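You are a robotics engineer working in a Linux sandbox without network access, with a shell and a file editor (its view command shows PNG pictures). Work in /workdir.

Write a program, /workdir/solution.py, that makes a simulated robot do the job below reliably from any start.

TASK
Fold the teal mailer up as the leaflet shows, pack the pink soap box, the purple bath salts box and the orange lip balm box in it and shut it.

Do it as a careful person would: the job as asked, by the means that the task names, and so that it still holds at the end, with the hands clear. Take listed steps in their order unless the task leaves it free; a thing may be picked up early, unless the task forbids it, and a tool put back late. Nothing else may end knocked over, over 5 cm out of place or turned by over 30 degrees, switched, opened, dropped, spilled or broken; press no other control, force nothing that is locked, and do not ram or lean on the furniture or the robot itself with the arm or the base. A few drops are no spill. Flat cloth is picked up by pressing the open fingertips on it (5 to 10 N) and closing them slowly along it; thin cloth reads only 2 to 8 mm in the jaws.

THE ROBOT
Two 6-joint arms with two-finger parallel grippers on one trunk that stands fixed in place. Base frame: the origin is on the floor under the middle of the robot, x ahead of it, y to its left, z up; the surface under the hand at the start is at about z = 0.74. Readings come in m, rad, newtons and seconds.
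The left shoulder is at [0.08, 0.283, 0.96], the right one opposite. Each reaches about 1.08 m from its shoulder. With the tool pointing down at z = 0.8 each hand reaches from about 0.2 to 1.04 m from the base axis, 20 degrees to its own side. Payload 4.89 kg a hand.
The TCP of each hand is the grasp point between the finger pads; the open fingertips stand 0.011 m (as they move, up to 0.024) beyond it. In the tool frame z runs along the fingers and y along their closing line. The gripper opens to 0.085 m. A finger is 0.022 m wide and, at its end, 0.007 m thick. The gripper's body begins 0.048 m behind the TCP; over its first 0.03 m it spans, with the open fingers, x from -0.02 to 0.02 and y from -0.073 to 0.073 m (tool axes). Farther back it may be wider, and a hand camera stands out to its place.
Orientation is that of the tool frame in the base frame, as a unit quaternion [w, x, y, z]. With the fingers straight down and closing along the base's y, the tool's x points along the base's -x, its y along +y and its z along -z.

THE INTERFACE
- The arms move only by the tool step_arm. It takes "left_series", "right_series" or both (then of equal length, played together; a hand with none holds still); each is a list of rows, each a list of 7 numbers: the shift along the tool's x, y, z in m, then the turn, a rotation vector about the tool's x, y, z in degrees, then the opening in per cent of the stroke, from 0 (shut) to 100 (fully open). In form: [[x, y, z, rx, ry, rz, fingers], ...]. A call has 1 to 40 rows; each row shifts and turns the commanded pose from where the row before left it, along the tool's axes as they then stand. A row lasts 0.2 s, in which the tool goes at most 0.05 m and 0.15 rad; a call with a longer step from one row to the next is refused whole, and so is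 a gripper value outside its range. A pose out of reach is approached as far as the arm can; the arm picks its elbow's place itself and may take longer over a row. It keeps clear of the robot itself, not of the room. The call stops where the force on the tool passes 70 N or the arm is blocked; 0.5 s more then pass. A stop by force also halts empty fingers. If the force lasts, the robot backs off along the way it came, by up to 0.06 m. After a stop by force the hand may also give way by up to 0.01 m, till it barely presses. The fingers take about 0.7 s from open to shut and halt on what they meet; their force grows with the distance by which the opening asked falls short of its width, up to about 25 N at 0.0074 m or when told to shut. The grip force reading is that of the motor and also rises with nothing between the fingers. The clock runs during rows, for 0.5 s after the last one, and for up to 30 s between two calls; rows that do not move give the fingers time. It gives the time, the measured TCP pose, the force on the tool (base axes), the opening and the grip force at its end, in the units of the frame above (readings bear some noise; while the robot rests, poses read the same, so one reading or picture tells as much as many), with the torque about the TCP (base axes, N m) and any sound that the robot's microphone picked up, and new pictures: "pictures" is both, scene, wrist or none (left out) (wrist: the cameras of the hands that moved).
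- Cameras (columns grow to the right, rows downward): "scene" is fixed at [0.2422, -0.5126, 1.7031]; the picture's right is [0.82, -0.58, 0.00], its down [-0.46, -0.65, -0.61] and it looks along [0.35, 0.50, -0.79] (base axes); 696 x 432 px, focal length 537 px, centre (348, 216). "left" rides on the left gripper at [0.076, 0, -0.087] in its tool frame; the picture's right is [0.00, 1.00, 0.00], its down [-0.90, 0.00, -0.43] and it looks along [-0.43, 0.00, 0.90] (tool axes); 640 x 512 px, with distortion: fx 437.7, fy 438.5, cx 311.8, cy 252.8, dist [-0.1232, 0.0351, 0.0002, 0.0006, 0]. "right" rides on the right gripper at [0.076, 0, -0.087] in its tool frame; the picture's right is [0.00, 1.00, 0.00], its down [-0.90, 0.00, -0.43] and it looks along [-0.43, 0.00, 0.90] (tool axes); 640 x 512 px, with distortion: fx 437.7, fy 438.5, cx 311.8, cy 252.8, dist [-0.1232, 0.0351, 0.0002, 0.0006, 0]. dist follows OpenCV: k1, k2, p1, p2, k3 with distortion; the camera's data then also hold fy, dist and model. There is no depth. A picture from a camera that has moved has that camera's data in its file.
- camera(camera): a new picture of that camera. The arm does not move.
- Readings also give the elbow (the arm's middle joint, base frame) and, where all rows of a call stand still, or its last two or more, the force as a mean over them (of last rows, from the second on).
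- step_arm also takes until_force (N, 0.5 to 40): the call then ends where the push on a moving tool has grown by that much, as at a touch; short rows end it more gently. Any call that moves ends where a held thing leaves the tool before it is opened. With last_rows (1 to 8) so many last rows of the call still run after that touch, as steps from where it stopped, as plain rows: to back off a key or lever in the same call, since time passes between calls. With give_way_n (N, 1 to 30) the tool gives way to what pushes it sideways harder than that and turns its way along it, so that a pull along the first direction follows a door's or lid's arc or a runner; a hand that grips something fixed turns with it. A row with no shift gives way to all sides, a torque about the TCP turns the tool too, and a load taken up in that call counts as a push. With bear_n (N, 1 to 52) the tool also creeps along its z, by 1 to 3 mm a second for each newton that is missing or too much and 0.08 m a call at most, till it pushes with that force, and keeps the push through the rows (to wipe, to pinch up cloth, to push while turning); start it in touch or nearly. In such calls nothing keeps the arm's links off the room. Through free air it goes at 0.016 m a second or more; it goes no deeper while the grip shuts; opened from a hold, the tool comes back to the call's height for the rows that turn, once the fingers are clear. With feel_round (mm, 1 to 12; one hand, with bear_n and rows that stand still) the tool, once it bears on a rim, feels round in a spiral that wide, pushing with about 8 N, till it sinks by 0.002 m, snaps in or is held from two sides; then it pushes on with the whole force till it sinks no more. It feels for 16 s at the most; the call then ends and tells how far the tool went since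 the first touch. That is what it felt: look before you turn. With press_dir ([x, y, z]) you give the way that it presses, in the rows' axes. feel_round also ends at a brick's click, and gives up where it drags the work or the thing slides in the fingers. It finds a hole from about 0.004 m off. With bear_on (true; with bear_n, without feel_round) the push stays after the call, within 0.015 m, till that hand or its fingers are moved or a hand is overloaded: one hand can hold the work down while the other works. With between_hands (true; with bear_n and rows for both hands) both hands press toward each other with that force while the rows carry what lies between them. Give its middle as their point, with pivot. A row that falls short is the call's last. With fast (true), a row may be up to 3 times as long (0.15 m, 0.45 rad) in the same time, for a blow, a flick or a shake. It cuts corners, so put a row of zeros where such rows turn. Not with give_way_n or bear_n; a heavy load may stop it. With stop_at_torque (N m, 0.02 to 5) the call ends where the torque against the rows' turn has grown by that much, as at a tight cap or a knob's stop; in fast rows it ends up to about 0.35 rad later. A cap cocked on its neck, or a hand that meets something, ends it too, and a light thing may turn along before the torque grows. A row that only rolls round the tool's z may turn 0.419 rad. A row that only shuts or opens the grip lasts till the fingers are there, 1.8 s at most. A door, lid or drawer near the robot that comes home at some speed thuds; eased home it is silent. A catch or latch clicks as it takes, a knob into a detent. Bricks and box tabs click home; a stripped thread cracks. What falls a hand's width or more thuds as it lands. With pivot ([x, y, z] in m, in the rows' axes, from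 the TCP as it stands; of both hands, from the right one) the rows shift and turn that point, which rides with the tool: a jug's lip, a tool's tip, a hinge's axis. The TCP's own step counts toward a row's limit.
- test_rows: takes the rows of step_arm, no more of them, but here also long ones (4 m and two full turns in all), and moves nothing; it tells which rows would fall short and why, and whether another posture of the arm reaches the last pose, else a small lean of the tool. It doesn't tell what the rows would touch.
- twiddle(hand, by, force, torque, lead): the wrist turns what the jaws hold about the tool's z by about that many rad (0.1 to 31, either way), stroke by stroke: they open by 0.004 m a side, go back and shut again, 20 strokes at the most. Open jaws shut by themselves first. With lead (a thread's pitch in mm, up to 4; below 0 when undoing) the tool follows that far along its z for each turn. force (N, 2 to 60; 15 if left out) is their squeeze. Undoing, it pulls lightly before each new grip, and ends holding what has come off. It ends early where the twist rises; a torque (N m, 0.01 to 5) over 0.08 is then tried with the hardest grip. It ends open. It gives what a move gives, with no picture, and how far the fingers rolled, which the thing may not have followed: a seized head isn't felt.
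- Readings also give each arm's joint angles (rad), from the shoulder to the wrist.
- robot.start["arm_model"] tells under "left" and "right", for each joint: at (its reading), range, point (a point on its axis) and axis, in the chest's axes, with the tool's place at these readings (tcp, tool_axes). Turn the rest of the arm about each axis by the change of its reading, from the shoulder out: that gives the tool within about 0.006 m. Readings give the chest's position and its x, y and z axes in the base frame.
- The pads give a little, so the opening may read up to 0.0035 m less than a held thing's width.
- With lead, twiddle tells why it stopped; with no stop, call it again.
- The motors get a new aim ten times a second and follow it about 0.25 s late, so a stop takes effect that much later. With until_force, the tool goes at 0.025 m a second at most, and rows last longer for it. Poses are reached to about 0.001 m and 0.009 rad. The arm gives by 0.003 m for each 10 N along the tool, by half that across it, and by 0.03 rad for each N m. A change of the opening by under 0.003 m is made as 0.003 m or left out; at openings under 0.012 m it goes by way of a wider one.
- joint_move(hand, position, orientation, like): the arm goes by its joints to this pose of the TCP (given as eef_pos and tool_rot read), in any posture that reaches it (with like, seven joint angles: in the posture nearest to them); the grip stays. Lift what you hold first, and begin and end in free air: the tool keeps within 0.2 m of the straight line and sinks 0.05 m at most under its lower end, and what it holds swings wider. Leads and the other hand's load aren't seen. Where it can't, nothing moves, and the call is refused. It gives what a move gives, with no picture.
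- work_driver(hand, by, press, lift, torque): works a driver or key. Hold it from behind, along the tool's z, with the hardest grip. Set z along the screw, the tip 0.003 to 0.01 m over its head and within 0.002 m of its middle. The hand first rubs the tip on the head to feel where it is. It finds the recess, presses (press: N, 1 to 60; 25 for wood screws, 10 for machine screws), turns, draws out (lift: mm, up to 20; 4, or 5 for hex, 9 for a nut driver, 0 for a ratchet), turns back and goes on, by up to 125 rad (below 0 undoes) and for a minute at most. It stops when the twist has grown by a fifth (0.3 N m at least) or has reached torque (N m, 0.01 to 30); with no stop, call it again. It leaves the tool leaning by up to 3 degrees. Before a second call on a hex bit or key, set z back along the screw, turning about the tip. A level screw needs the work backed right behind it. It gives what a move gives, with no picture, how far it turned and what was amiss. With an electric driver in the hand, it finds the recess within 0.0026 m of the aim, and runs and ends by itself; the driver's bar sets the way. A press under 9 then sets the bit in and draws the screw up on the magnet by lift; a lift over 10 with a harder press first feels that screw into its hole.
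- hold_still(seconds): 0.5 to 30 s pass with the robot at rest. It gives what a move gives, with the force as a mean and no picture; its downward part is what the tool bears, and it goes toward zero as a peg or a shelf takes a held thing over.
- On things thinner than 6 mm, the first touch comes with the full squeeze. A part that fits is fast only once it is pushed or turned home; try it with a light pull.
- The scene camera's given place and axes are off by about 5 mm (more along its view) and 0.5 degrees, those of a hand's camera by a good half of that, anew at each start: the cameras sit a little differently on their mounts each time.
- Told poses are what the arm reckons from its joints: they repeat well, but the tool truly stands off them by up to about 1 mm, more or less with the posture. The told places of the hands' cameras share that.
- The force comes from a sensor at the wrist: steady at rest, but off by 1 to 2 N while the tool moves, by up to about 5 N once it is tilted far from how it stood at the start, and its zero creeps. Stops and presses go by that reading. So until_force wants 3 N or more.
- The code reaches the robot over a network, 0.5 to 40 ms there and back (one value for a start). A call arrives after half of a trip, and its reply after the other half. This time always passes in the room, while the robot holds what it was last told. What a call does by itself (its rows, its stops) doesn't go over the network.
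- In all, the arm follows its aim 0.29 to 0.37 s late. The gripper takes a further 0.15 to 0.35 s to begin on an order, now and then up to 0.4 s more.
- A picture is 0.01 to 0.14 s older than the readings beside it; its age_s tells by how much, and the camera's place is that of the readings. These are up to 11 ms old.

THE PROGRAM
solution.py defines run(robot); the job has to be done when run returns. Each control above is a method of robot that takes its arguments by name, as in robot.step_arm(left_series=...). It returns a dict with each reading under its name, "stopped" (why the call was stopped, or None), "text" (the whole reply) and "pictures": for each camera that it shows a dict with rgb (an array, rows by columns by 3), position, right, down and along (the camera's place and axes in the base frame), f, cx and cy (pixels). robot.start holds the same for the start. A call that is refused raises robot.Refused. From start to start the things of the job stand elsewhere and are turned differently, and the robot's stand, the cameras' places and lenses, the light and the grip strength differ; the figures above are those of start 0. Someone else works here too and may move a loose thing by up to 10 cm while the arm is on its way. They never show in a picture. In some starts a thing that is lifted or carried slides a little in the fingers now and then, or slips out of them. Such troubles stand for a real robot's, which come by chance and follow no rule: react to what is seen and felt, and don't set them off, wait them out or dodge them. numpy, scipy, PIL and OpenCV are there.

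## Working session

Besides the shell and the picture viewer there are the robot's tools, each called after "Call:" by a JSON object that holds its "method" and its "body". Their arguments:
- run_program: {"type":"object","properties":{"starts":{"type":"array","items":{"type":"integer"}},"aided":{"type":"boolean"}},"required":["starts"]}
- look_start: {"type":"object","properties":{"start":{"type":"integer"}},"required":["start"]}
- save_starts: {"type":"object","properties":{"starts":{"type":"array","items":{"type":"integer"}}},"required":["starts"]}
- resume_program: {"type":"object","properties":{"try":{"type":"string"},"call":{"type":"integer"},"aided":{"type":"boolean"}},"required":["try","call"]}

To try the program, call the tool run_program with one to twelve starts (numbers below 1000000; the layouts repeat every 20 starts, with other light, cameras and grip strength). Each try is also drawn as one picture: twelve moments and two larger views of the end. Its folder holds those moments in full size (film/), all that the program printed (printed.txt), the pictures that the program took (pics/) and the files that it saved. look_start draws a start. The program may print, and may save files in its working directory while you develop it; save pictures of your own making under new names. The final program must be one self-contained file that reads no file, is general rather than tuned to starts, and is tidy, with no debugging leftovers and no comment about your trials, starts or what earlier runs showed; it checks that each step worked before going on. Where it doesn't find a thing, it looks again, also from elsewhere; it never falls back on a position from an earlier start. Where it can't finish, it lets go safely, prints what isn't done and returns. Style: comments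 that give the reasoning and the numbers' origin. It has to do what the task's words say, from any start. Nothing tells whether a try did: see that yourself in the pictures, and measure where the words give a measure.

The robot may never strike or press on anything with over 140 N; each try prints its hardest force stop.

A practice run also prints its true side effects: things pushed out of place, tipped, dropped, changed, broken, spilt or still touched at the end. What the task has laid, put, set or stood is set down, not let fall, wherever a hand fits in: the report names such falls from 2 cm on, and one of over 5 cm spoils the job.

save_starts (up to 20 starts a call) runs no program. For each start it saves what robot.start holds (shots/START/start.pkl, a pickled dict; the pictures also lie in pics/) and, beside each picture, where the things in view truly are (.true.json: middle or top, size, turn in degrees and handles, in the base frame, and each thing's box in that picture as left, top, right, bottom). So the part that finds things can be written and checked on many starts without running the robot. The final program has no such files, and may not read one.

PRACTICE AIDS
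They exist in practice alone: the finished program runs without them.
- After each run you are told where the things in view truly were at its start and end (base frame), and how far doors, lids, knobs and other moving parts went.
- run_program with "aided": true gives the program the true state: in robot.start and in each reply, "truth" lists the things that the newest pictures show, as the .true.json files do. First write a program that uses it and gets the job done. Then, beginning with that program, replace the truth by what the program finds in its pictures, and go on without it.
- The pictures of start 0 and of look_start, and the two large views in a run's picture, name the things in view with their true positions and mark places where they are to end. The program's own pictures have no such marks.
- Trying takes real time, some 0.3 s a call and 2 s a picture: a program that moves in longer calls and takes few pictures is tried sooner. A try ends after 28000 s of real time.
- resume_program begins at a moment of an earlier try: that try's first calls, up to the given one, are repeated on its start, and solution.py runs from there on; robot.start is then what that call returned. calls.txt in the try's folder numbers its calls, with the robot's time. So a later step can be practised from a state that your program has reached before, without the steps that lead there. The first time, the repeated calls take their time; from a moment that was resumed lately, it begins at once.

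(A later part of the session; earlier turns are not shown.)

```bash
cd /workdir && sed -n 421,723p src/6_job.py
```

```text
            if holder in self.locked:
                held.update({'front wall': 89.5, 'back wall': 89.5})
            self.state.update(held)
            self.free -= set(held)

    def hold_ears(self, hand):
        """The front and back walls lean out, which lifts their ears into the way of the wall top. Two
        fingers on the other two ears draw both walls in until the ears stand on the floor, at 92 degrees.
        Then they give back 4, since beyond 91 the walls themselves are in the wall top's way."""
        hands, side = self.hands, SIDE[hand]
        walls = np.clip([self.state['front wall'], self.state['back wall']], 60, 84)
        first = chamfer_pose(side, *walls)
        hands.move(hand, hands.rising(hand, 60) + [Pose(np.array([70 * side, -10, 130]), first.axes, first.width)]
                   + [Pose(first.tip + z * Z) for z in (35, 9, 5)])
        hands.press(hand, 14, rows=6)
        sunk = (hands.tip(hand) - first.tip) * Z
        poses = [chamfer_pose(side, *walls + share * (97 - walls)) for share in steps(0, 1, 4 / (194 - walls.sum()))]
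        poses += [chamfer_pose(side, angle, angle) for angle in (95, 93, 93)]
        for pose in poses:          # one call each, since the fingers follow their orders late
            hands.move(hand, [pose._replace(tip=pose.tip + sunk)])

    def press_home(self, hand):
        """Finish the roll and pinch the two walls together, which puts the tabs over their slots. The
        palm then presses the wall top down; against the friction that takes up to 50 N."""
        hands, side, holder = self.hands, SIDE[hand], OTHER[hand]
        hands.move(hand, [roll_pose(side, angle) for angle in steps(133, 172, 3)]
                   + [side_pose(side, (88, 24), 0, 13, PALM_LEAN), side_pose(side, (90, 24), 0, 5, PALM_LEAN), Pose()])
        hands.move(holder, hands.rising(holder, 100) + [Pose(np.array([-150 * side, -40, 180]))])
        hands.grip(hand, 13)        # the mailer is free now, and lines itself up with the fingers
        hands.grip(hand, 5)
        if hands.opening(hand) < 12.5:      # three layers of card; wider, the wall top sits on an ear
            for force in (35, 51, 51, 51):
                hands.press(hand, force, rows=7)
                if hands.clicked and force > 50:
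                    break
        hands.grip(hand, 24)
        hands.move(hand, [Pose(hands.tip(hand, felt=True) + 12 * lid_dir(PALM_LEAN))], step=10)

    # -------------------------------------------------------------- the boxes

    def hindrance(self, hand, pose, name):
        """By how many mm a hand's pose is out of reach, or too near the room's wall or other things."""
        tip, axes, width = pose
        wrist = tip - 266 * axes[:, 2]
        fingers = tip + grid([-11, 11], [-width / 2 - 10, width / 2 + 10], [0]) @ axes.T
        body = tip + np.array([(0, 75, -70), (0, -75, -70), (100, 0, -120), (60, 0, -120), (-55, 0, -120)]) @ axes.T
        card = folded(panel_frames(self.state), SPOT_PANEL, SPOT_PLACE)
        others = np.vstack([box_rim(other, place) for other, place in self.loose.items()
                            if other != name and tip[2] < 30] + [1e4 * U])
        roll = nearest(bearing(axes[:, 0]) - 180 - 30 * SIDE[hand], 0, 360)
        return sum(max(0, excess) for excess in (
            np.linalg.norm(wrist - SHOULDER[hand]) - 875, 330 - tip[0], abs(roll) - 160,
            max(wrist[1] + (180 if hand == LEFT else 60), body[:, 1].max()) + 20 - self.table.wall,
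            8 - cdist(fingers[:, :2], others[:, :2]).min(), 30 - cdist(body, card).min(),
            (55 - cdist([tip], card[card[:, 2] > 20]).min(initial=55)),
            (10 - self.table.clearance(body).min()) / 2, (55 - self.table.clearance(tip)) * (tip[2] >= 30)))

    def carrying_hindrance(self, hand, way, name):
        """The hindrances every 30 mm along a way through these poses in the room, added up."""
        return sum(self.hindrance(hand, pose, name) for a, b in zip(way, way[1:])
                   for pose in self.hands.rows(hand, a, b, 1 + int(np.linalg.norm(b.tip - a.tip) / 30))[1])

    def grasps(self, name, pose, hands, quarters=range(4), leans=(0, 15, -15, 28, -28)):
        """Ways to take a box, the best first: (hindrance, hand, axes, the width between the fingers)."""
        item, options = ITEMS[name], []
        for hand, quarter, lean in product(hands, quarters, leans):
            axes, span = leaning(pose[2] + 90 * quarter, lean), item.length if quarter % 2 else item.width
            hindrance = self.hindrance(hand, Pose(np.array([*pose[:2], 8]), axes, min(span + 24, STROKE)), name)
            reach = np.linalg.norm(pose[:2] - SHOULDER[hand][:2])
            options.append((10 * hindrance + abs(lean) + span + 10 * axes[0, 0] + reach / 20, hindrance, hand, axes, span))
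        return [option[1:] for option in sorted(options, key=lambda option: option[0])]

    def packing_grasp(self, name, pose):
        """The grasp across the box's width that suits the mailer, by the hand on its side, if there is one."""
        grasp = self.grasps(name, pose, [RIGHT if pose[1] < self.table.wall - 550 - 100 else LEFT], (0, 2), [LID_LEAN])[0]
        return grasp if grasp[0] < 3 else None

    def step_aside(self, hand):
        self.hands.work_in()
        self.hands.move(hand, [Pose(np.array([420, -310 * SIDE[hand], 300]), tool(180), 0)])

    def look_at_box(self, name):
        """Find a box anew from close by, just before it is taken; if it is gone, search the table."""
        for _ in range(3):
            x, y, _ = self.loose[name]
            hand = RIGHT if y < self.table.wall - 650 else LEFT
            eye = np.array([min(x - 130, 720), min(y, self.table.wall - 260), 390])
            self.step_aside(OTHER[hand])
            views = self.pictures({hand: ((x, y, 0), eye)})
            if not (self.find_box(name, views, (x, y), 130)
                    or any(self.find_box(name, self.overview(shift), (650, 50), 600) for shift in (0, 50))):
                raise GiveUp(f'could not find the {name}')
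            if np.linalg.norm(self.loose[name][:2] - (x, y)) < 50:      # else it was not in the picture's middle
                break
        return self.loose[name]

    def pick(self, name, hand, axes, span):
        """Take a box by its sides, the fingertips 5 mm off the table. Gives the tips' height."""
        hands, place = self.hands, np.array([*self.loose[name][:2], 0])
        width = min(span + 24, STROKE)
        low = 5 + 11 * abs(axes[2, 0]) + tip_length(span) - tip_length(width)    # they reach out as they close
        self.step_aside(OTHER[hand])
        above = place + 60 * unit((SHOULDER[hand] - place) * (1, 1, 0))     # an arm reaches less far high up
        hands.move(hand, [Pose(above + 250 * Z, axes, width), Pose(place + 120 * Z), Pose(place + 60 * Z), Pose(place + (low + 22) * Z)])
        if hands.move(hand, [Pose(place + low * Z)], step=5, touch=8):
            raise Blocked('the fingers met something above the table')
        hands.grip(hand, span - SQUEEZE)
        if not span - SQUEEZE + 1.6 < hands.opening(hand) < span + 4:
            raise Blocked('the box is not between the fingers')
        return hands.tip(hand, felt=True)[2]

    def carry(self, name, hand, way, rest):
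        """Carry a box along the way and lower it to rest, or till it touches. Tells whether it is down;
        a box that has slid in the fingers touches up to 12 mm early, one on top of another 18 mm."""
        hands = self.hands
        try:
            hands.move(hand, way, carrying=True)
            hands.move(hand, [Pose(rest + 0.5 * Z)], step=5, touch=6, carrying=True)
        except Blocked:
            if hands.opening(hand) > hands.width[hand] + 1.5:       # still held: set it down where it is
                hands.move(hand, [Pose(hands.tip(hand) * (1, 1, 0) + 8 * Z)], step=5, touch=6)
            raise
        finally:                    # also where it has slipped out
            self.loose[name][:2] = (hands.origin + hands.frame @ hands.tip(hand))[:2]
        return hands.tip(hand, felt=True)[2] < rest[2] + 15

    def deliver(self, name, hand, way, rest, opening):
        """Set the held box down at rest. If something is in the way there, take it back."""
        hands, start = self.hands, self.hands.tip(hand)
        if not self.carry(name, hand, way, rest):
            self.carry(name, hand, way[::-1], start)
            raise Blocked('the box met something above its place')
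        hands.grip(hand, opening)

    def set_aside(self, name, taken):
        """Put a box down at the nearest place that is out of the mailer's way and easy to reach."""
        pose, table = self.look_at_box(name), self.table
        _, hand, axes, span = self.grasps(name, pose, list(SIDE))[0]
        others = [other[:2] for key, other in self.loose.items() if key != name]
        spots = grid(np.arange(max(360, table.front + 60), 940, 20), np.arange(-300, table.wall - 60, 20))
        # A box reaches 42 mm from its middle; each millimetre of room that is missing counts tenfold.
        cost = np.linalg.norm(spots - pose[:2], axis=1) / 2 + 10 * sum(np.maximum(0, missing) for missing in (
            80 - taken.query(spots)[0], 70 - table.clearance(spots),
            min(55, table.clearance(pose)) - table.clearance(np.linspace(pose[:2], spots, 12)).min(0), 110 - cdist(spots, others + [(0, 0)]).min(1)))
        options = []
        for index, spin in product(np.argsort(cost)[:150], (0, 45, -45, 90, -90)):
            if options and cost[index] > min(options)[0]:
                break
            way = [Pose(np.array([*pose[:2], 36]), axes, span), Pose(np.array([*spots[index], 36]), turn(Z, spin) @ axes, span)]
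            hindrance = (self.hindrance(hand, Pose(np.array([*spots[index], 8]), way[1].axes, STROKE), name)
                         + self.carrying_hindrance(hand, way, name) / 2)
            awkward = not self.packing_grasp(name, np.array([*spots[index], pose[2] + spin]))
            options.append((cost[index] + 50 * hindrance + 150 * awkward + abs(spin) / 5, index, spin))
        _, index, spin = min(options)
        height = self.pick(name, hand, axes, span)
        start, rest = self.hands.tip(hand), np.array([*spots[index], height])
        self.deliver(name, hand, [Pose(start + 30 * Z, axes), Pose(rest + 30 * Z, turn(Z, spin) @ axes)], rest, span + 16)
        self.loose[name][2] += spin

    def place_inside(self, name):
        """The boxes lie side by side. The first two go as near to a side wall as the fingers allow, and
        the last one into the middle of the gap. Gives the place along u, and the room to spare there."""
        half = ITEMS[name].width / 2
        places = np.arange(half + 14 - INSIDE, INSIDE - 14 - half + 1)
        spare = np.full(len(places), 99.0)
        for other, pose in self.packed.items():
            rim = box_rim(other, pose)[:, 0]
            spare = np.minimum(spare, np.maximum(rim.min() - places, places - rim.max()) - half)
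        merit = spare if len(self.packed) == len(ITEMS) - 1 else 100 * np.minimum(spare, 8) + np.abs(places + 0.1)
        return places[np.argmax(merit)], spare[np.argmax(merit)]

    def pack(self, name):
        hands = self.hands
        if self.find_inside(name):
            return
        pose = self.look_at_box(name)
        grasp = self.packing_grasp(name, pose)
        if not grasp:
            return self.set_aside(name, cKDTree(carried(SPOT_PLACE, pose_of(self.state))[:, :2]))
        _, hand, axes, span = grasp
        u, spare = self.place_inside(name)
        height = self.pick(name, hand, axes, span)
        hands.work_in(*pose_of(self.state))
        # Near a side wall the hand leans away from it. The box then lands on its lower edge, and drops
        # flat as the fingers open. Where no gap is left, it is laid on the others.
        side, start, lean = SIDE[hand], hands.tip(hand), -np.sign(u) * np.interp(abs(u), (15, 45), (0, 18))
        rest = np.array([u + np.sign(lean) * span / 2 * (1 - cos(lean)) + height * sin(lean), 2,
                         CARD + span / 2 * abs(sin(lean)) + height * cos(lean) + 18 * (spare < 0)])
        # It stays low, where a slip does no harm, and comes in from the side, before the wing.
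        first, level = Pose(start + 30 * Z, hands.frame.T @ axes, hands.width[hand]), leaning(-90, LID_LEAN)
        last, axes = Pose(np.array([250 * side, -15, first.tip[2]]), level, first.width), turn(V, lean) @ level
        ways = [[first, first._replace(tip=np.array([side * wide, start[1] + dv, first.tip[2]])), last]
                for wide in (max(250, abs(start[0])), 250, 200) for dv in (0, -50, 50, -100)]
        way = min(ways, key=lambda way: self.carrying_hindrance(hand, [hands.in_room(pose) for pose in way], name))
        way += [Pose(np.array([160 * side, -15, 98]), level), Pose(np.array([0.8 * rest[0], -12, 98]), axes)]
        self.deliver(name, hand, way, rest, span + 4 + 0.4 * abs(lean))
        hands.move(hand, [Pose(rest - 25 * axes[:, 2]), Pose(np.array([0, -20, 100]), level),
                          Pose(np.array([40 * side, -60, 180]))])
        self.look()
        self.find_inside(name)

    def find_inside(self, name):
        pose = pose_of(self.state)
        found = find_item(ITEMS[name], self.views, self.state, pose[:2], 90)
        if found is not None:
            u, v, _ = np.array([*(found[:2] - pose[:2]), 0]) @ turn(Z, pose[2])
            if abs(u) < 80 and abs(v) < 45:
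                self.packed[name] = np.array([u, v, found[2] - pose[2]])
                self.loose.pop(name, None)
        return name in self.packed

    # -------------------------------------------------------------- shutting the lid

    def pinch_front(self, holder, start):
        """One hand takes the front wall between its fingers, while the other one waits at start."""
        hands, side, v = self.hands, SIDE[holder], -56.5 - 45 * cos(self.state['front wall'])
        hands.move_both({holder: [Pose(np.array([90 * side, v - 25, 290]), tool(-90 + 90 * side, 20 * side), 24),
                                  Pose(np.array([70 * side, v - 25, 130]))],
                         OTHER[holder]: [Pose(start.tip * (1, 1, 0) + 290 * Z, start.axes, 0), start]})
        hands.move(holder, [Pose(np.array([44 * side, v, 80])), Pose(np.array([32 * side, v, 46]))], step=25)
        hands.grip(holder, 0)

    def release_front(self, holder):
        """Leave toward the robot, or the fingers' linkage would brush a wing."""
        self.hands.grip(holder, 24)
        tip, side = self.hands.tip(holder), SIDE[holder]
        self.hands.move(holder, [Pose(tip + (10 * side, 0, 30)), Pose(tip + (20 * side, -35, 60))])

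    def fold_wing(self, hand):
        """A wing under 82 degrees would land on the side wall; up to 95 does no harm."""
        hands, side, lid = self.hands, SIDE[hand], Lid(self.state)
        self.expected = {hand + ' wing': 90}
        self.pinch_front(OTHER[hand], Pose(np.array([230 * side, -20, 150]), tool(-90 + 120 * side)))
        first = lid.wing_pose(side, -22)
        hands.move(hand, [Pose(np.array([230 * side, first.tip[1] + 10, 140]), first.axes), first]
                   + [lid.wing_pose(side, angle) for angle in steps(-22, 160, 8)])
        hands.wait(3)
        hands.move(hand, [lid.wing_pose(side, angle) for angle in steps(160, 65, 16)] + [Pose(np.array([200 * side, -30, 150]))])
        self.release_front(OTHER[hand])

    def fold_flap(self):
        hands, lid, angle = self.hands, Lid(self.state), self.state['flap']
        self.expected = {'flap': 55}
        edge = lid.flap_pose(angle).tip
        self.pinch_front(RIGHT, Pose(np.array([-160, 0, 290]), tool(-90)))
        hands.move(LEFT, [Pose(edge + 35 * Z), Pose(edge + 4 * Z)])
        hands.move(LEFT, [Pose(edge - 6 * Z)], step=3)
        hands.move(LEFT, [lid.flap_pose(a) for a in steps(angle + 12, 112, 4)])
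        back_off = [lid.flap_pose(a) for a in steps(112, 55, 14)]
        hands.move(LEFT, back_off + [Pose(back_off[-1].tip + 40 * Z)])
        self.release_front(RIGHT)

    def hold_right_wall(self, start):
        """The right hand presses on the wall top beside the lid, while the left one waits at start."""
        holding = tool(0, 25)
        self.hands.move_both({LEFT: [start._replace(tip=np.array([-80, -40, 300]))],
                              RIGHT: [Pose(np.array([170, -60, 290]), holding, 24), Pose(np.array([150, -35, 130]))]})
        self.hands.hold(RIGHT, np.array([98.5, -30, 64]), holding, 24, force=20)

    def raise_lid(self):
        """A lid that has come down without shutting is bent back by the flap's edge, to begin again."""
        lid, keys = Lid(self.state), [(0, 40, 10, STROKE), (60, 30, 16, 60), (110, 20, 16, 40)]
        lever = (lid.edge - lid.hinge)[1:] * (-1, 1)
        swing, angle = Swing(lid.hinge - 10 * U - CARD / 2 * Z, -V, np.hypot(*lever), -180), bearing(lever)
        self.expected = {'lid': 8}
        self.hold_right_wall(swing.outside(keys, angle - 4))
        self.bend(LEFT, swing, keys, angle - 4, angle + lid.angle + 45, angle + lid.angle - 25)
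        self.hands.move(RIGHT, self.hands.rising(RIGHT, 90))

    def shut_lid(self):
        """The flap has to be bent to 122 degrees to pass inside the front wall. Once its edge is 20 mm in,
        the front finger lets go and the rear one presses the lid down; the wings and the flap hold it."""
        hands, lid, flap = self.hands, Lid(self.state), self.state['flap'] - 5
        self.expected = {'lid': 89, 'flap': 90, 'left wing': 89, 'right wing': 89}
        first = lid.press_pose(55, 22, 70) if lid.tucked else lid.corner_pose(lid.angle, flap, radius=40, slack=10)
        self.hold_right_wall(first)
        hands.move(LEFT, [Pose(first.tip + 70 * Z), Pose(first.tip + 30 * Z), first])
        if not lid.tucked:
            hands.move(LEFT, [lid.corner_pose(lid.angle, a, 0, np.interp(a, (50, 110), (40, 36)), np.interp(a, (100, 112), (10, 0)))
                              for a in steps(flap, 112, 6.5)])
            hands.move(LEFT, [lid.corner_pose(a, np.interp(a, (0, 40), (112, 122)), np.interp(a, (0, 60), (0, 30)),
                                              np.interp(a, (55, 72), (36, 28))) for a in steps(lid.angle, 72, 3.5)])
            hands.move(LEFT, [lid.press_pose(73, 22, 42, 80)])
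        hands.move(LEFT, [lid.press_pose(a, np.interp(a, (74, 88), (22, 15)), 70) for a in steps(73, 92, 2)])
        hands.wait(3)
        hands.move(LEFT, [Pose(hands.tip(LEFT) + 30 * Z)], step=8)
        hands.move(RIGHT, hands.rising(RIGHT, 90))
        hands.wait(4)               # a lid that is going to creep open has time to show it


def run(robot):
    job, left_to_do = Job(robot), []
    try:
        job.survey()
        left_to_do = job.stages()
        while left_to_do:
            job.work_through(left_to_do[0])
            left_to_do.pop(0)
        print('The mailer is folded, packed and shut.')
    except (GiveUp, robot.Refused) as why:
        job.withdraw()
        undone = [step.name for stage in left_to_do for step in stage if not step.done()]
        print(f'Stopped: {why}. Not done: {", ".join(undone) or "the whole job"}.')
```

```bash
cd /workdir && cat src/5_ways.py && cat src/4_hands.py
```

```text
# ------------------------------------------------------------------ the fingers' ways round the card
# A crease resists with about 1 N m for each metre of its length, and when let go it keeps only
# about 0.56 of the greatest angle it was bent to. So every panel is bent far beyond its place.

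class Swing:
    """A panel that turns up about a level hinge, and the poses of a finger at its free edge."""

    def __init__(self, hinge, outward, radius, camera):
        self.hinge, self.outward, self.radius, self.camera = hinge + CARD / 2 * Z, outward, radius, camera

    def toward(self, angle):
        return self.outward * cos(angle) + Z * sin(angle)

    def edge(self, angle, inward):
        return self.hinge + self.radius * self.toward(angle) + inward * self.toward(angle + 90)

    def against_edge(self, angle):
        """Shut fingertips (5 mm to a side) with their outer face on the edge's upper corner."""
        return self.edge(angle, CARD / 2) - CARD * Z + 5 * self.outward

    def under_edge(self, keys, angle):
        """The edge lies on the inner face of one open finger. keys: rows of (angle, the tool's tilt,
        how far the finger reaches past the edge, the opening)."""
        angles, *columns = zip(*keys)
        tilt, depth, width = (np.interp(angle, angles, column) for column in columns)
        end = self.edge(angle, -CARD / 2) - depth * self.toward(max(angle, 90 - tilt))
        return Pose(end + width / 2 * self.toward(180 - tilt), tool(self.camera, *tilt * self.outward[:2]), width)

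    def arc(self, keys, start, end, size):
        return [self.under_edge(keys, angle) for angle in steps(start, end, size)]

    def outside(self, keys, angle):
        """The same pose, drawn back till the fingertip passes the edge on its way down or up."""
        tip, axes, width = self.under_edge(keys, angle)
        overlap = (self.edge(angle, -CARD / 2) - tip) @ self.outward + width / 2 * axes[2, 2]
        return Pose(tip + (max(overlap, 0) + 7) * self.outward, axes, width)


def ear_pose(side, end, wall, angle):
    """Shut fingers that push an ear to an angle. end is 1 at the back wall and -1 at the front wall."""
    up, inward = end * cos(wall) * V + sin(wall) * Z, cos(wall) * Z - end * sin(wall) * V
    radius, stand_off = np.interp(angle, (0, 60), (42, 37)), np.interp(angle, (0, 60), (13, 10))
    tip = (np.array([90 * side, 56.5 * end, CARD / 2]) + 30 * up
           + radius * (side * cos(angle) * U + sin(angle) * inward)
           + stand_off * (side * sin(angle) * U - cos(angle) * inward))
    if end > 0:     # the lid's wing stands right above a back ear: lean out and forward to pass it
        camera, out, back = (np.interp(angle, (-15, 30, 60, 100, 142), column) for column in
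                             ((90, 75, 60, 40, 30), (44, 44, 40, 32, 20), (0, -9, -20, -28, -28)))
    else:
        camera, out, back = 90, np.interp(angle, (0, 60), (8, 15)), 0
    return Pose(tip, tool(-90 + side * camera, side * out, back), 0)


def flat_dir(angle):
    return np.array([cos(angle), sin(angle)])


SIDE_HINGE = np.array([93.3, CARD / 2])    # (distance from the middle, height) of an outer wall's hinge
LID_LEAN = 12                      # leaning so toward the robot, the gripper's back clears the upright lid
PALM_LEAN = 32                     # the fingers are longer than a wall is high: leaning so, the palm reaches its top


def side_pose(side, place, tilt, width, lean=LID_LEAN):
    """A hand astride a side wall. It tilts outward, and leans along the wall toward the robot."""
    return Pose(np.array([side * place[0], lean / 3, place[1]]), turn(U, lean) @ tool(-90, side * tilt), width)


CURL = 70                          # an inner wall bent this far does not slip under a fingertip that lifts the outer wall by it


def raise_pose(side, outer, roll):
    """The back of the inner finger pushes the inner wall about 40 mm from its crease. Meanwhile the hand opens."""
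    slope = outer + roll
    push = flat_dir(slope + 90)
    face = (SIDE_HINGE + 65 * flat_dir(outer) + 6.9 * flat_dir(outer + roll / 2) - CARD / 2 * push
            + np.interp(slope, (35, 60, 112, 160), (44, 30, 30, 37)) * flat_dir(slope))
    # The finger is 5 mm thick at its end, and 13 mm from 6 mm up.
    thickness = max((across * flat_dir(155) + up * flat_dir(65)) @ push for across, up in ((0, 0), (5, 0), (13, 6), (13, 30)))
    width = np.interp(slope, (85, 155), (0, 56))
    return side_pose(side, face - thickness * push + width / 2 * flat_dir(-25), 25, width)


def roll_pose(side, roll):
    """The inner finger rolls the inner wall over by an angle, while the outer one backs the outer wall."""
    hinge = SIDE_HINGE + 65 * flat_dir(91) + 6.9 * flat_dir(91 + min(roll, 90))
    contact = hinge + np.interp(roll, (60, 172), (42, 44)) * flat_dir(91 + roll) + CARD / 2 * flat_dir(1 + roll)
    tilt = np.interp(roll, (60, 100, 150), (25, 22, 0))
    # Until the panel lies square to the finger, the finger's outer corner touches it, 5 mm further in.
    inner = contact + np.interp(roll, (70, 110), (5, 0)) * flat_dir(-tilt)
    width = (96.5 - inner[0]) / cos(tilt) + np.interp(roll, (60, 90), (8, 0))
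    return side_pose(side, inner + width / 2 * flat_dir(-tilt), tilt, width, np.interp(roll, (133, 160), (LID_LEAN, PALM_LEAN)))


def chamfer_pose(side, front, back):
    """A fingertip on the middle of each ear's slanted corner, with the walls at these angles. It lies
    38 mm out on the ear and 55.5 mm up the wall; the tips touch 5 mm outside the opening.
    The hand leans 3 degrees away from the wing above."""
    ends = np.array([(97.5 * side, end * (56.5 + 55.5 * cos(wall) - 38 * sin(wall)), CARD / 2 + 55.5 * sin(wall) + 38 * cos(wall))
                     for end, wall in ((-1, front), (1, back))])
    across = ends[1] - ends[0]
    return Pose(ends.mean(0), tool(-90 + 90 * side, 0, -bearing(across[1:]) - 3), np.linalg.norm(across) - 10)


def lid_dir(angle):
    """Straight up at 0, toward the front wall at 90."""
    return cos(angle) * Z - sin(angle) * V


class Lid:
    """Poses at the lid, its wings and its flap. Lid angles here count from the vertical."""
    LENGTH, FLAP = 109.5, 59.0

    def __init__(self, state):
        back = state['back wall']
        self.hinge = (56.5 + 65 * cos(back)) * V + (CARD / 2 + 65 * sin(back)) * Z
        self.angle = back - 90 + state['lid']
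        self.edge = self.hinge + self.LENGTH * lid_dir(self.angle) + self.FLAP * lid_dir(self.angle + state['flap'])
        behind_front_wall = self.edge[1] > -62 and self.edge[2] < 62
        self.tucked = self.angle > (45 if behind_front_wall else 75)

    def wing_pose(self, side, angle):
        """Shut fingers low on a wing's outer face, where the push bends the lid's hinge least."""
        inward = lid_dir(self.angle + 90)
        tip = (self.hinge + 82 * side * U + 50 * lid_dir(self.angle)
               + 41 * (side * cos(angle) * U + sin(angle) * inward)
               + 10.5 * (side * sin(angle) * U - cos(angle) * inward))
        lean = np.degrees(np.arctan(np.tan(np.radians(25)) * np.array([side * sin(angle), cos(angle)])))
        return Pose(tip, tool(-90 + side * (180 - max(angle, 15)), *lean), 0)

    def flap_pose(self, angle):
        """Shut fingertips on the flap's edge. Pushing along the lid bends the flap and not the lid."""
        radius = np.interp(angle, (60, 100), (self.FLAP, 52))
        tip = (self.hinge - 20 * U + self.LENGTH * lid_dir(self.angle) + radius * lid_dir(self.angle + angle)
               + CARD / 2 * abs(sin(self.angle + angle)) * Z)
        return Pose(tip, tool(-90, 0, -np.interp(angle, (50, 110), (0, 25))), 0)

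    def corner_pose(self, lid, flap, lag=0, radius=36, slack=0):
        """One finger behind the lid and one on the flap, so that the opening sets the flap's angle.
        The tool leans with the lid, less lag."""
        on_flap = radius * lid_dir(lid + flap) + CARD / 2 * lid_dir(lid + flap - 90)
        width = (on_flap @ lid_dir(lid + 90) + CARD / 2) / cos(lag)
        tip = self.hinge - 10 * U + self.LENGTH * lid_dir(lid) + on_flap - (width - slack) / 2 * lid_dir(lid - lag + 90)
        return Pose(tip, tool(-180, 0, lag - lid), width + slack)

    def press_pose(self, lid, lean, width, radius=82):
        """The rear finger on the lid, the other one clear before the front wall."""
        tip = (self.hinge - 10 * U + radius * lid_dir(lid) + CARD / 2 * lid_dir(lid - 90)
               + width / 2 * lid_dir(lean + 90))
        return Pose(tip, tool(-180, 0, -lean), width)


# ------------------------------------------------------------------ moving the hands

# A waypoint: the point between the fingertips' ends, the tool's axes, the opening. None: as before.
Pose = namedtuple('Pose', 'tip axes width', defaults=(None, None, None))
STROKE = 85.0


def tip_length(width):
    """From the TCP to the fingertips' ends. The fingers swing on 57.3 mm links, which gives the
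    told 11 mm when open and 24 mm when shut."""
    return np.sqrt(57.3 ** 2 - (width / 2 - 5.4) ** 2) - 32.7


def swing_between(a, b):
    """The shortest rotation vector (degrees) that takes direction a to direction b."""
    across = np.cross(a, b)
    return unit(across) * np.degrees(np.arctan2(np.linalg.norm(across), a @ b))


def tool(camera, lean_u=0, lean_v=0):
    """Axes of a tool that points down, its camera toward the bearing `camera`, its upper end leaning
    toward +u and +v. The fingers close across the camera's bearing."""
    down = -unit(np.array([np.tan(np.radians(lean_u)), np.tan(np.radians(lean_v)), 1]))
    return turn(swing_between(-Z, down), 1) @ turn(Z, camera) @ np.diag([1.0, -1.0, -1.0])


def leaning(camera, lean):
    """The same, leaning by `lean` toward the side of its camera."""
    return turn(np.cross(Z, turn(Z, camera) @ U), lean) @ tool(camera)


def looking_at(target, eye):
    """The shut hand with its camera at eye. The part of the picture that the fingers leave free has
    its middle 17 degrees off the tool's axis; the target is put there."""
    back = np.subtract(eye, target)
    axes = leaning(bearing(back), 90 - bearing((np.hypot(*back[:2]), back[2])) - 17)
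    return Pose(eye + axes @ (-76, 0, 87 + tip_length(0)), axes, 0)


class Hands:
    """Turns waypoints into the rows of step_arm, and keeps track of what the arms were told."""

    def __init__(self, robot):
        self.robot, self.reading = robot, robot.start
        self.clicked = False
        self.width = {hand: min(self.opening(hand), STROKE) for hand in SIDE}
        self.aim = {hand: self.measured(hand) for hand in SIDE}
        self.work_in()

    def work_in(self, x=0, y=0, yaw=0):
        """Choose the frame of waypoints and readings; the room's if none is given."""
        self.origin, self.frame = np.array([x, y, 0.0]), turn(Z, yaw)

    def in_room(self, pose):
        return Pose(self.origin + self.frame @ pose.tip, self.frame @ pose.axes, pose.width)

    def measured(self, hand):
        return (np.asarray(self.reading[hand + '_eef_pos']) * 1000 - TABLE * Z,
                Rotation.from_quat(np.roll(self.reading[hand + '_tool_rot'], -1)).as_matrix())

    def opening(self, hand):
        return self.reading[hand + '_width'] * 1000

    def force(self, hand):
        return self.reading[hand + '_force'] @ self.frame

    def tip(self, hand, felt=False):
        """Where the fingertips were told to be, or (felt) where they are."""
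        tcp, axes = self.measured(hand) if felt else self.aim[hand]
        return (tcp + axes[:, 2] * tip_length(self.width[hand]) - self.origin) @ self.frame

    def rows(self, hand, start, goal, count):
        """Rows from one pose (in the room) to the next, and the pose after each."""
        swing, roll = self.split_turn(hand, start.axes, goal.axes)
        rows, poses = [], [start]
        for share in np.arange(1, count + 1) / count:
            old = poses[-1]
            new = Pose(start.tip + share * (goal.tip - start.tip),
                       turn(swing, share) @ start.axes @ turn(Z, roll * share),
                       start.width + share * (goal.width - start.width))
            shift = (self.tcp(new) - self.tcp(old)) @ old.axes / 1000
            spin = Rotation.from_matrix(old.axes.T @ new.axes).as_rotvec(degrees=True)
            rows.append([*shift.tolist(), *spin.tolist(), float(np.clip(100 * new.width / STROKE, 0, 100))])
            poses.append(new)
        return rows, poses[1:]

    @staticmethod
    def tcp(pose):
        return pose.tip - pose.axes[:, 2] * tip_length(pose.width)

    @staticmethod
    def split_turn(hand, start, goal):
        """A turn as a swing of the tool's axis and a roll about it. The last joint ends where the
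        camera points ahead and a little inward, so the roll goes the way that does not pass there."""
        swing = swing_between(start[:, 2], goal[:, 2])
        roll = bearing((turn(swing, 1) @ start).T @ goal[:, 0])
        middle = 180 + 30 * SIDE[hand]
        before, after = (nearest(bearing(turn(swing_between(axes[:, 2], -Z), 1) @ axes[:, 0]), middle, 360)
                         for axes in (start, goal))
        return swing, nearest(roll, before - after, 360)

    def move(self, hand, way, **options):
        return self.move_both({hand: way}, **options)

    def move_both(self, ways, step=40, bear=None, stay=False, touch=None, carrying=False):
        """Go through the waypoints, at most `step` a row. bear: (force, direction) to press with
        meanwhile, and to stay with afterwards. touch: force at which to stop; tells whether it did."""
        now = {hand: Pose(self.origin + self.frame @ self.tip(hand), self.aim[hand][1], self.width[hand])
               for hand in ways}
        rows, poses, legs = {hand: [] for hand in ways}, {hand: [] for hand in ways}, []
        for leg in range(max(map(len, ways.values()))):
            goals, count = {}, 1
            for hand, way in ways.items():
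                old, (tip, axes, width) = now[hand], way[min(leg, len(way) - 1)]
                new = goals[hand] = Pose(old.tip if tip is None else self.origin + self.frame @ tip,
                                         old.axes if axes is None else self.frame @ axes,
                                         old.width if width is None else width)
                swing, roll = self.split_turn(hand, old.axes, new.axes)
                angle, length = np.hypot(np.linalg.norm(swing), roll), np.linalg.norm(new.tip - old.tip)
                travel = length + 0.45 * angle + abs(tip_length(new.width) - tip_length(old.width))
                # A row may move the TCP by 50 mm and turn it by 8.6 degrees. Sinking by 18 mm a row,
                # the arm stops softly enough on anything that should not be there.
                sinking = old.tip[2] - new.tip[2] if new.tip[2] < 200 else 0
                count = max(count, int(np.ceil(max(length / step, angle / 8, travel / 48, sinking / 18) - 1e-6)))
            for hand in ways:
                more_rows, more_poses = self.rows(hand, now[hand], goals[hand], count)
                rows[hand] += more_rows
                poses[hand] += more_poses
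            now, legs = goals, legs + [leg] * count

        options = {'until_force': touch} if touch else {}
        if bear:
            axes = self.aim[next(iter(ways))][1]
            options = {'bear_n': bear[0], 'press_dir': (self.frame @ bear[1] @ axes).tolist(), 'bear_on': stay}
        for first in range(0, len(legs), 40):
            self.call(self.robot.step_arm, **{hand + '_series': rows[hand][first:first + 40] for hand in ways},
                      **options)
            stopped = self.reading['stopped'] or ''
            fell_short = 'as far as' in self.reading['text']
            row = re.search(r'row (\d+)', stopped)
            last = min(first + (int(row[1]) if row else 40), len(legs)) - 1
            for hand in ways:
                pose = poses[hand][last]
                self.aim[hand], self.width[hand] = (self.tcp(pose), pose.axes), pose.width
            for hand in SIDE if stopped else ways:
                self.correct_aim(hand, always=bool(bear or stopped or fell_short))
            if 'left the tool' in stopped and not carrying:     # card that came off the fingers
                rest = {hand: way[min(legs[last], len(way) - 1):] for hand, way in ways.items()}
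                rest = {hand: [Pose(way[0].tip, *self.kept(ways[hand], legs[last]))] + way[1:]
                        for hand, way in rest.items()}
                return self.move_both(rest, step, bear, stay, touch)
            if touch and stopped and 'left the tool' not in stopped:
                return True
            if stopped or fell_short:
                raise Blocked(stopped or 'out of reach')
        return False

    @staticmethod
    def kept(way, leg):
        """The axes and the opening that hold at a waypoint."""
        return [next((pose[k] for pose in way[leg::-1] if pose[k] is not None), None) for k in (1, 2)]

    def correct_aim(self, hand, always):
        """Pressing and stops shift the arm's aim. It lies beyond the measured pose by the arm's give:
        0.18 mm a newton across the tool and twice that along it."""
        tcp, axes = self.measured(hand)
        force = np.asarray(self.reading[hand + '_force'])
        aim, (told, told_axes) = tcp - 0.18 * (force + axes[:, 2] * (axes[:, 2] @ force)), self.aim[hand]
        free = np.linalg.norm(force) < 3
        askew = np.degrees(Rotation.from_matrix(told_axes.T @ axes).magnitude()) > (1 if free else 4)
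        self.aim[hand] = (aim if always or (free and np.linalg.norm(aim - told) > 1.5) else told,
                          axes if askew else told_axes)

    def call(self, control, **arguments):
        self.reading = control(**arguments)
        self.clicked |= 'click' in self.reading['text']

    def grip(self, hand, width):
        self.call(self.robot.step_arm, **{hand + '_series': [[0] * 6 + [100 * min(width, STROKE) / STROKE]]})
        self.width[hand] = min(width, STROKE)

    def press(self, hand, force, rows=4, direction=-Z, stay=True):
        self.move(hand, [Pose()] * rows, bear=(force, direction), stay=stay)

    def wait(self, seconds):
        self.call(self.robot.hold_still, seconds=seconds)

    def hold(self, hand, place, axes, width, force=35, brace=0):
        """Press the fingertips on the card at place, and keep them there. The arm's give also pushes
        them sideways, which would make the card creep: that push is taken out, or set to brace (N, along v)."""
        tip = place + (width / 2 * abs(axes[2, 1]) + 11 * abs(axes[2, 0])) * Z    # the lowest corner touches
        self.move(hand, [Pose(tip + 32 * Z - 8 * V * (width == 0), axes, width)])
        if self.move(hand, [Pose(tip + 4 * Z)], step=5, touch=15):
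            raise Blocked('the holding hand met something above its place')
        self.press(hand, force)
        for _ in range(2):
            aside = self.force(hand) * (1, 1, 0) + brace * V
            if np.linalg.norm(aside) < 2.5:
                break
            self.move(hand, [Pose(self.tip(hand) + aside / 4), Pose(), Pose()], bear=(force, -Z), stay=True)

    def rising(self, hand, height):
        """Waypoints that first take all load off the fingertips and then go straight up."""
        tip = self.tip(hand, felt=True)
        return [Pose(tip + Z), Pose(tip + 5 * Z), Pose(tip + max(height - tip[2], 5) * Z)]

    def picture(self, hand):
        return View(hand, self.robot.camera(camera=hand)['pictures'][hand])
```

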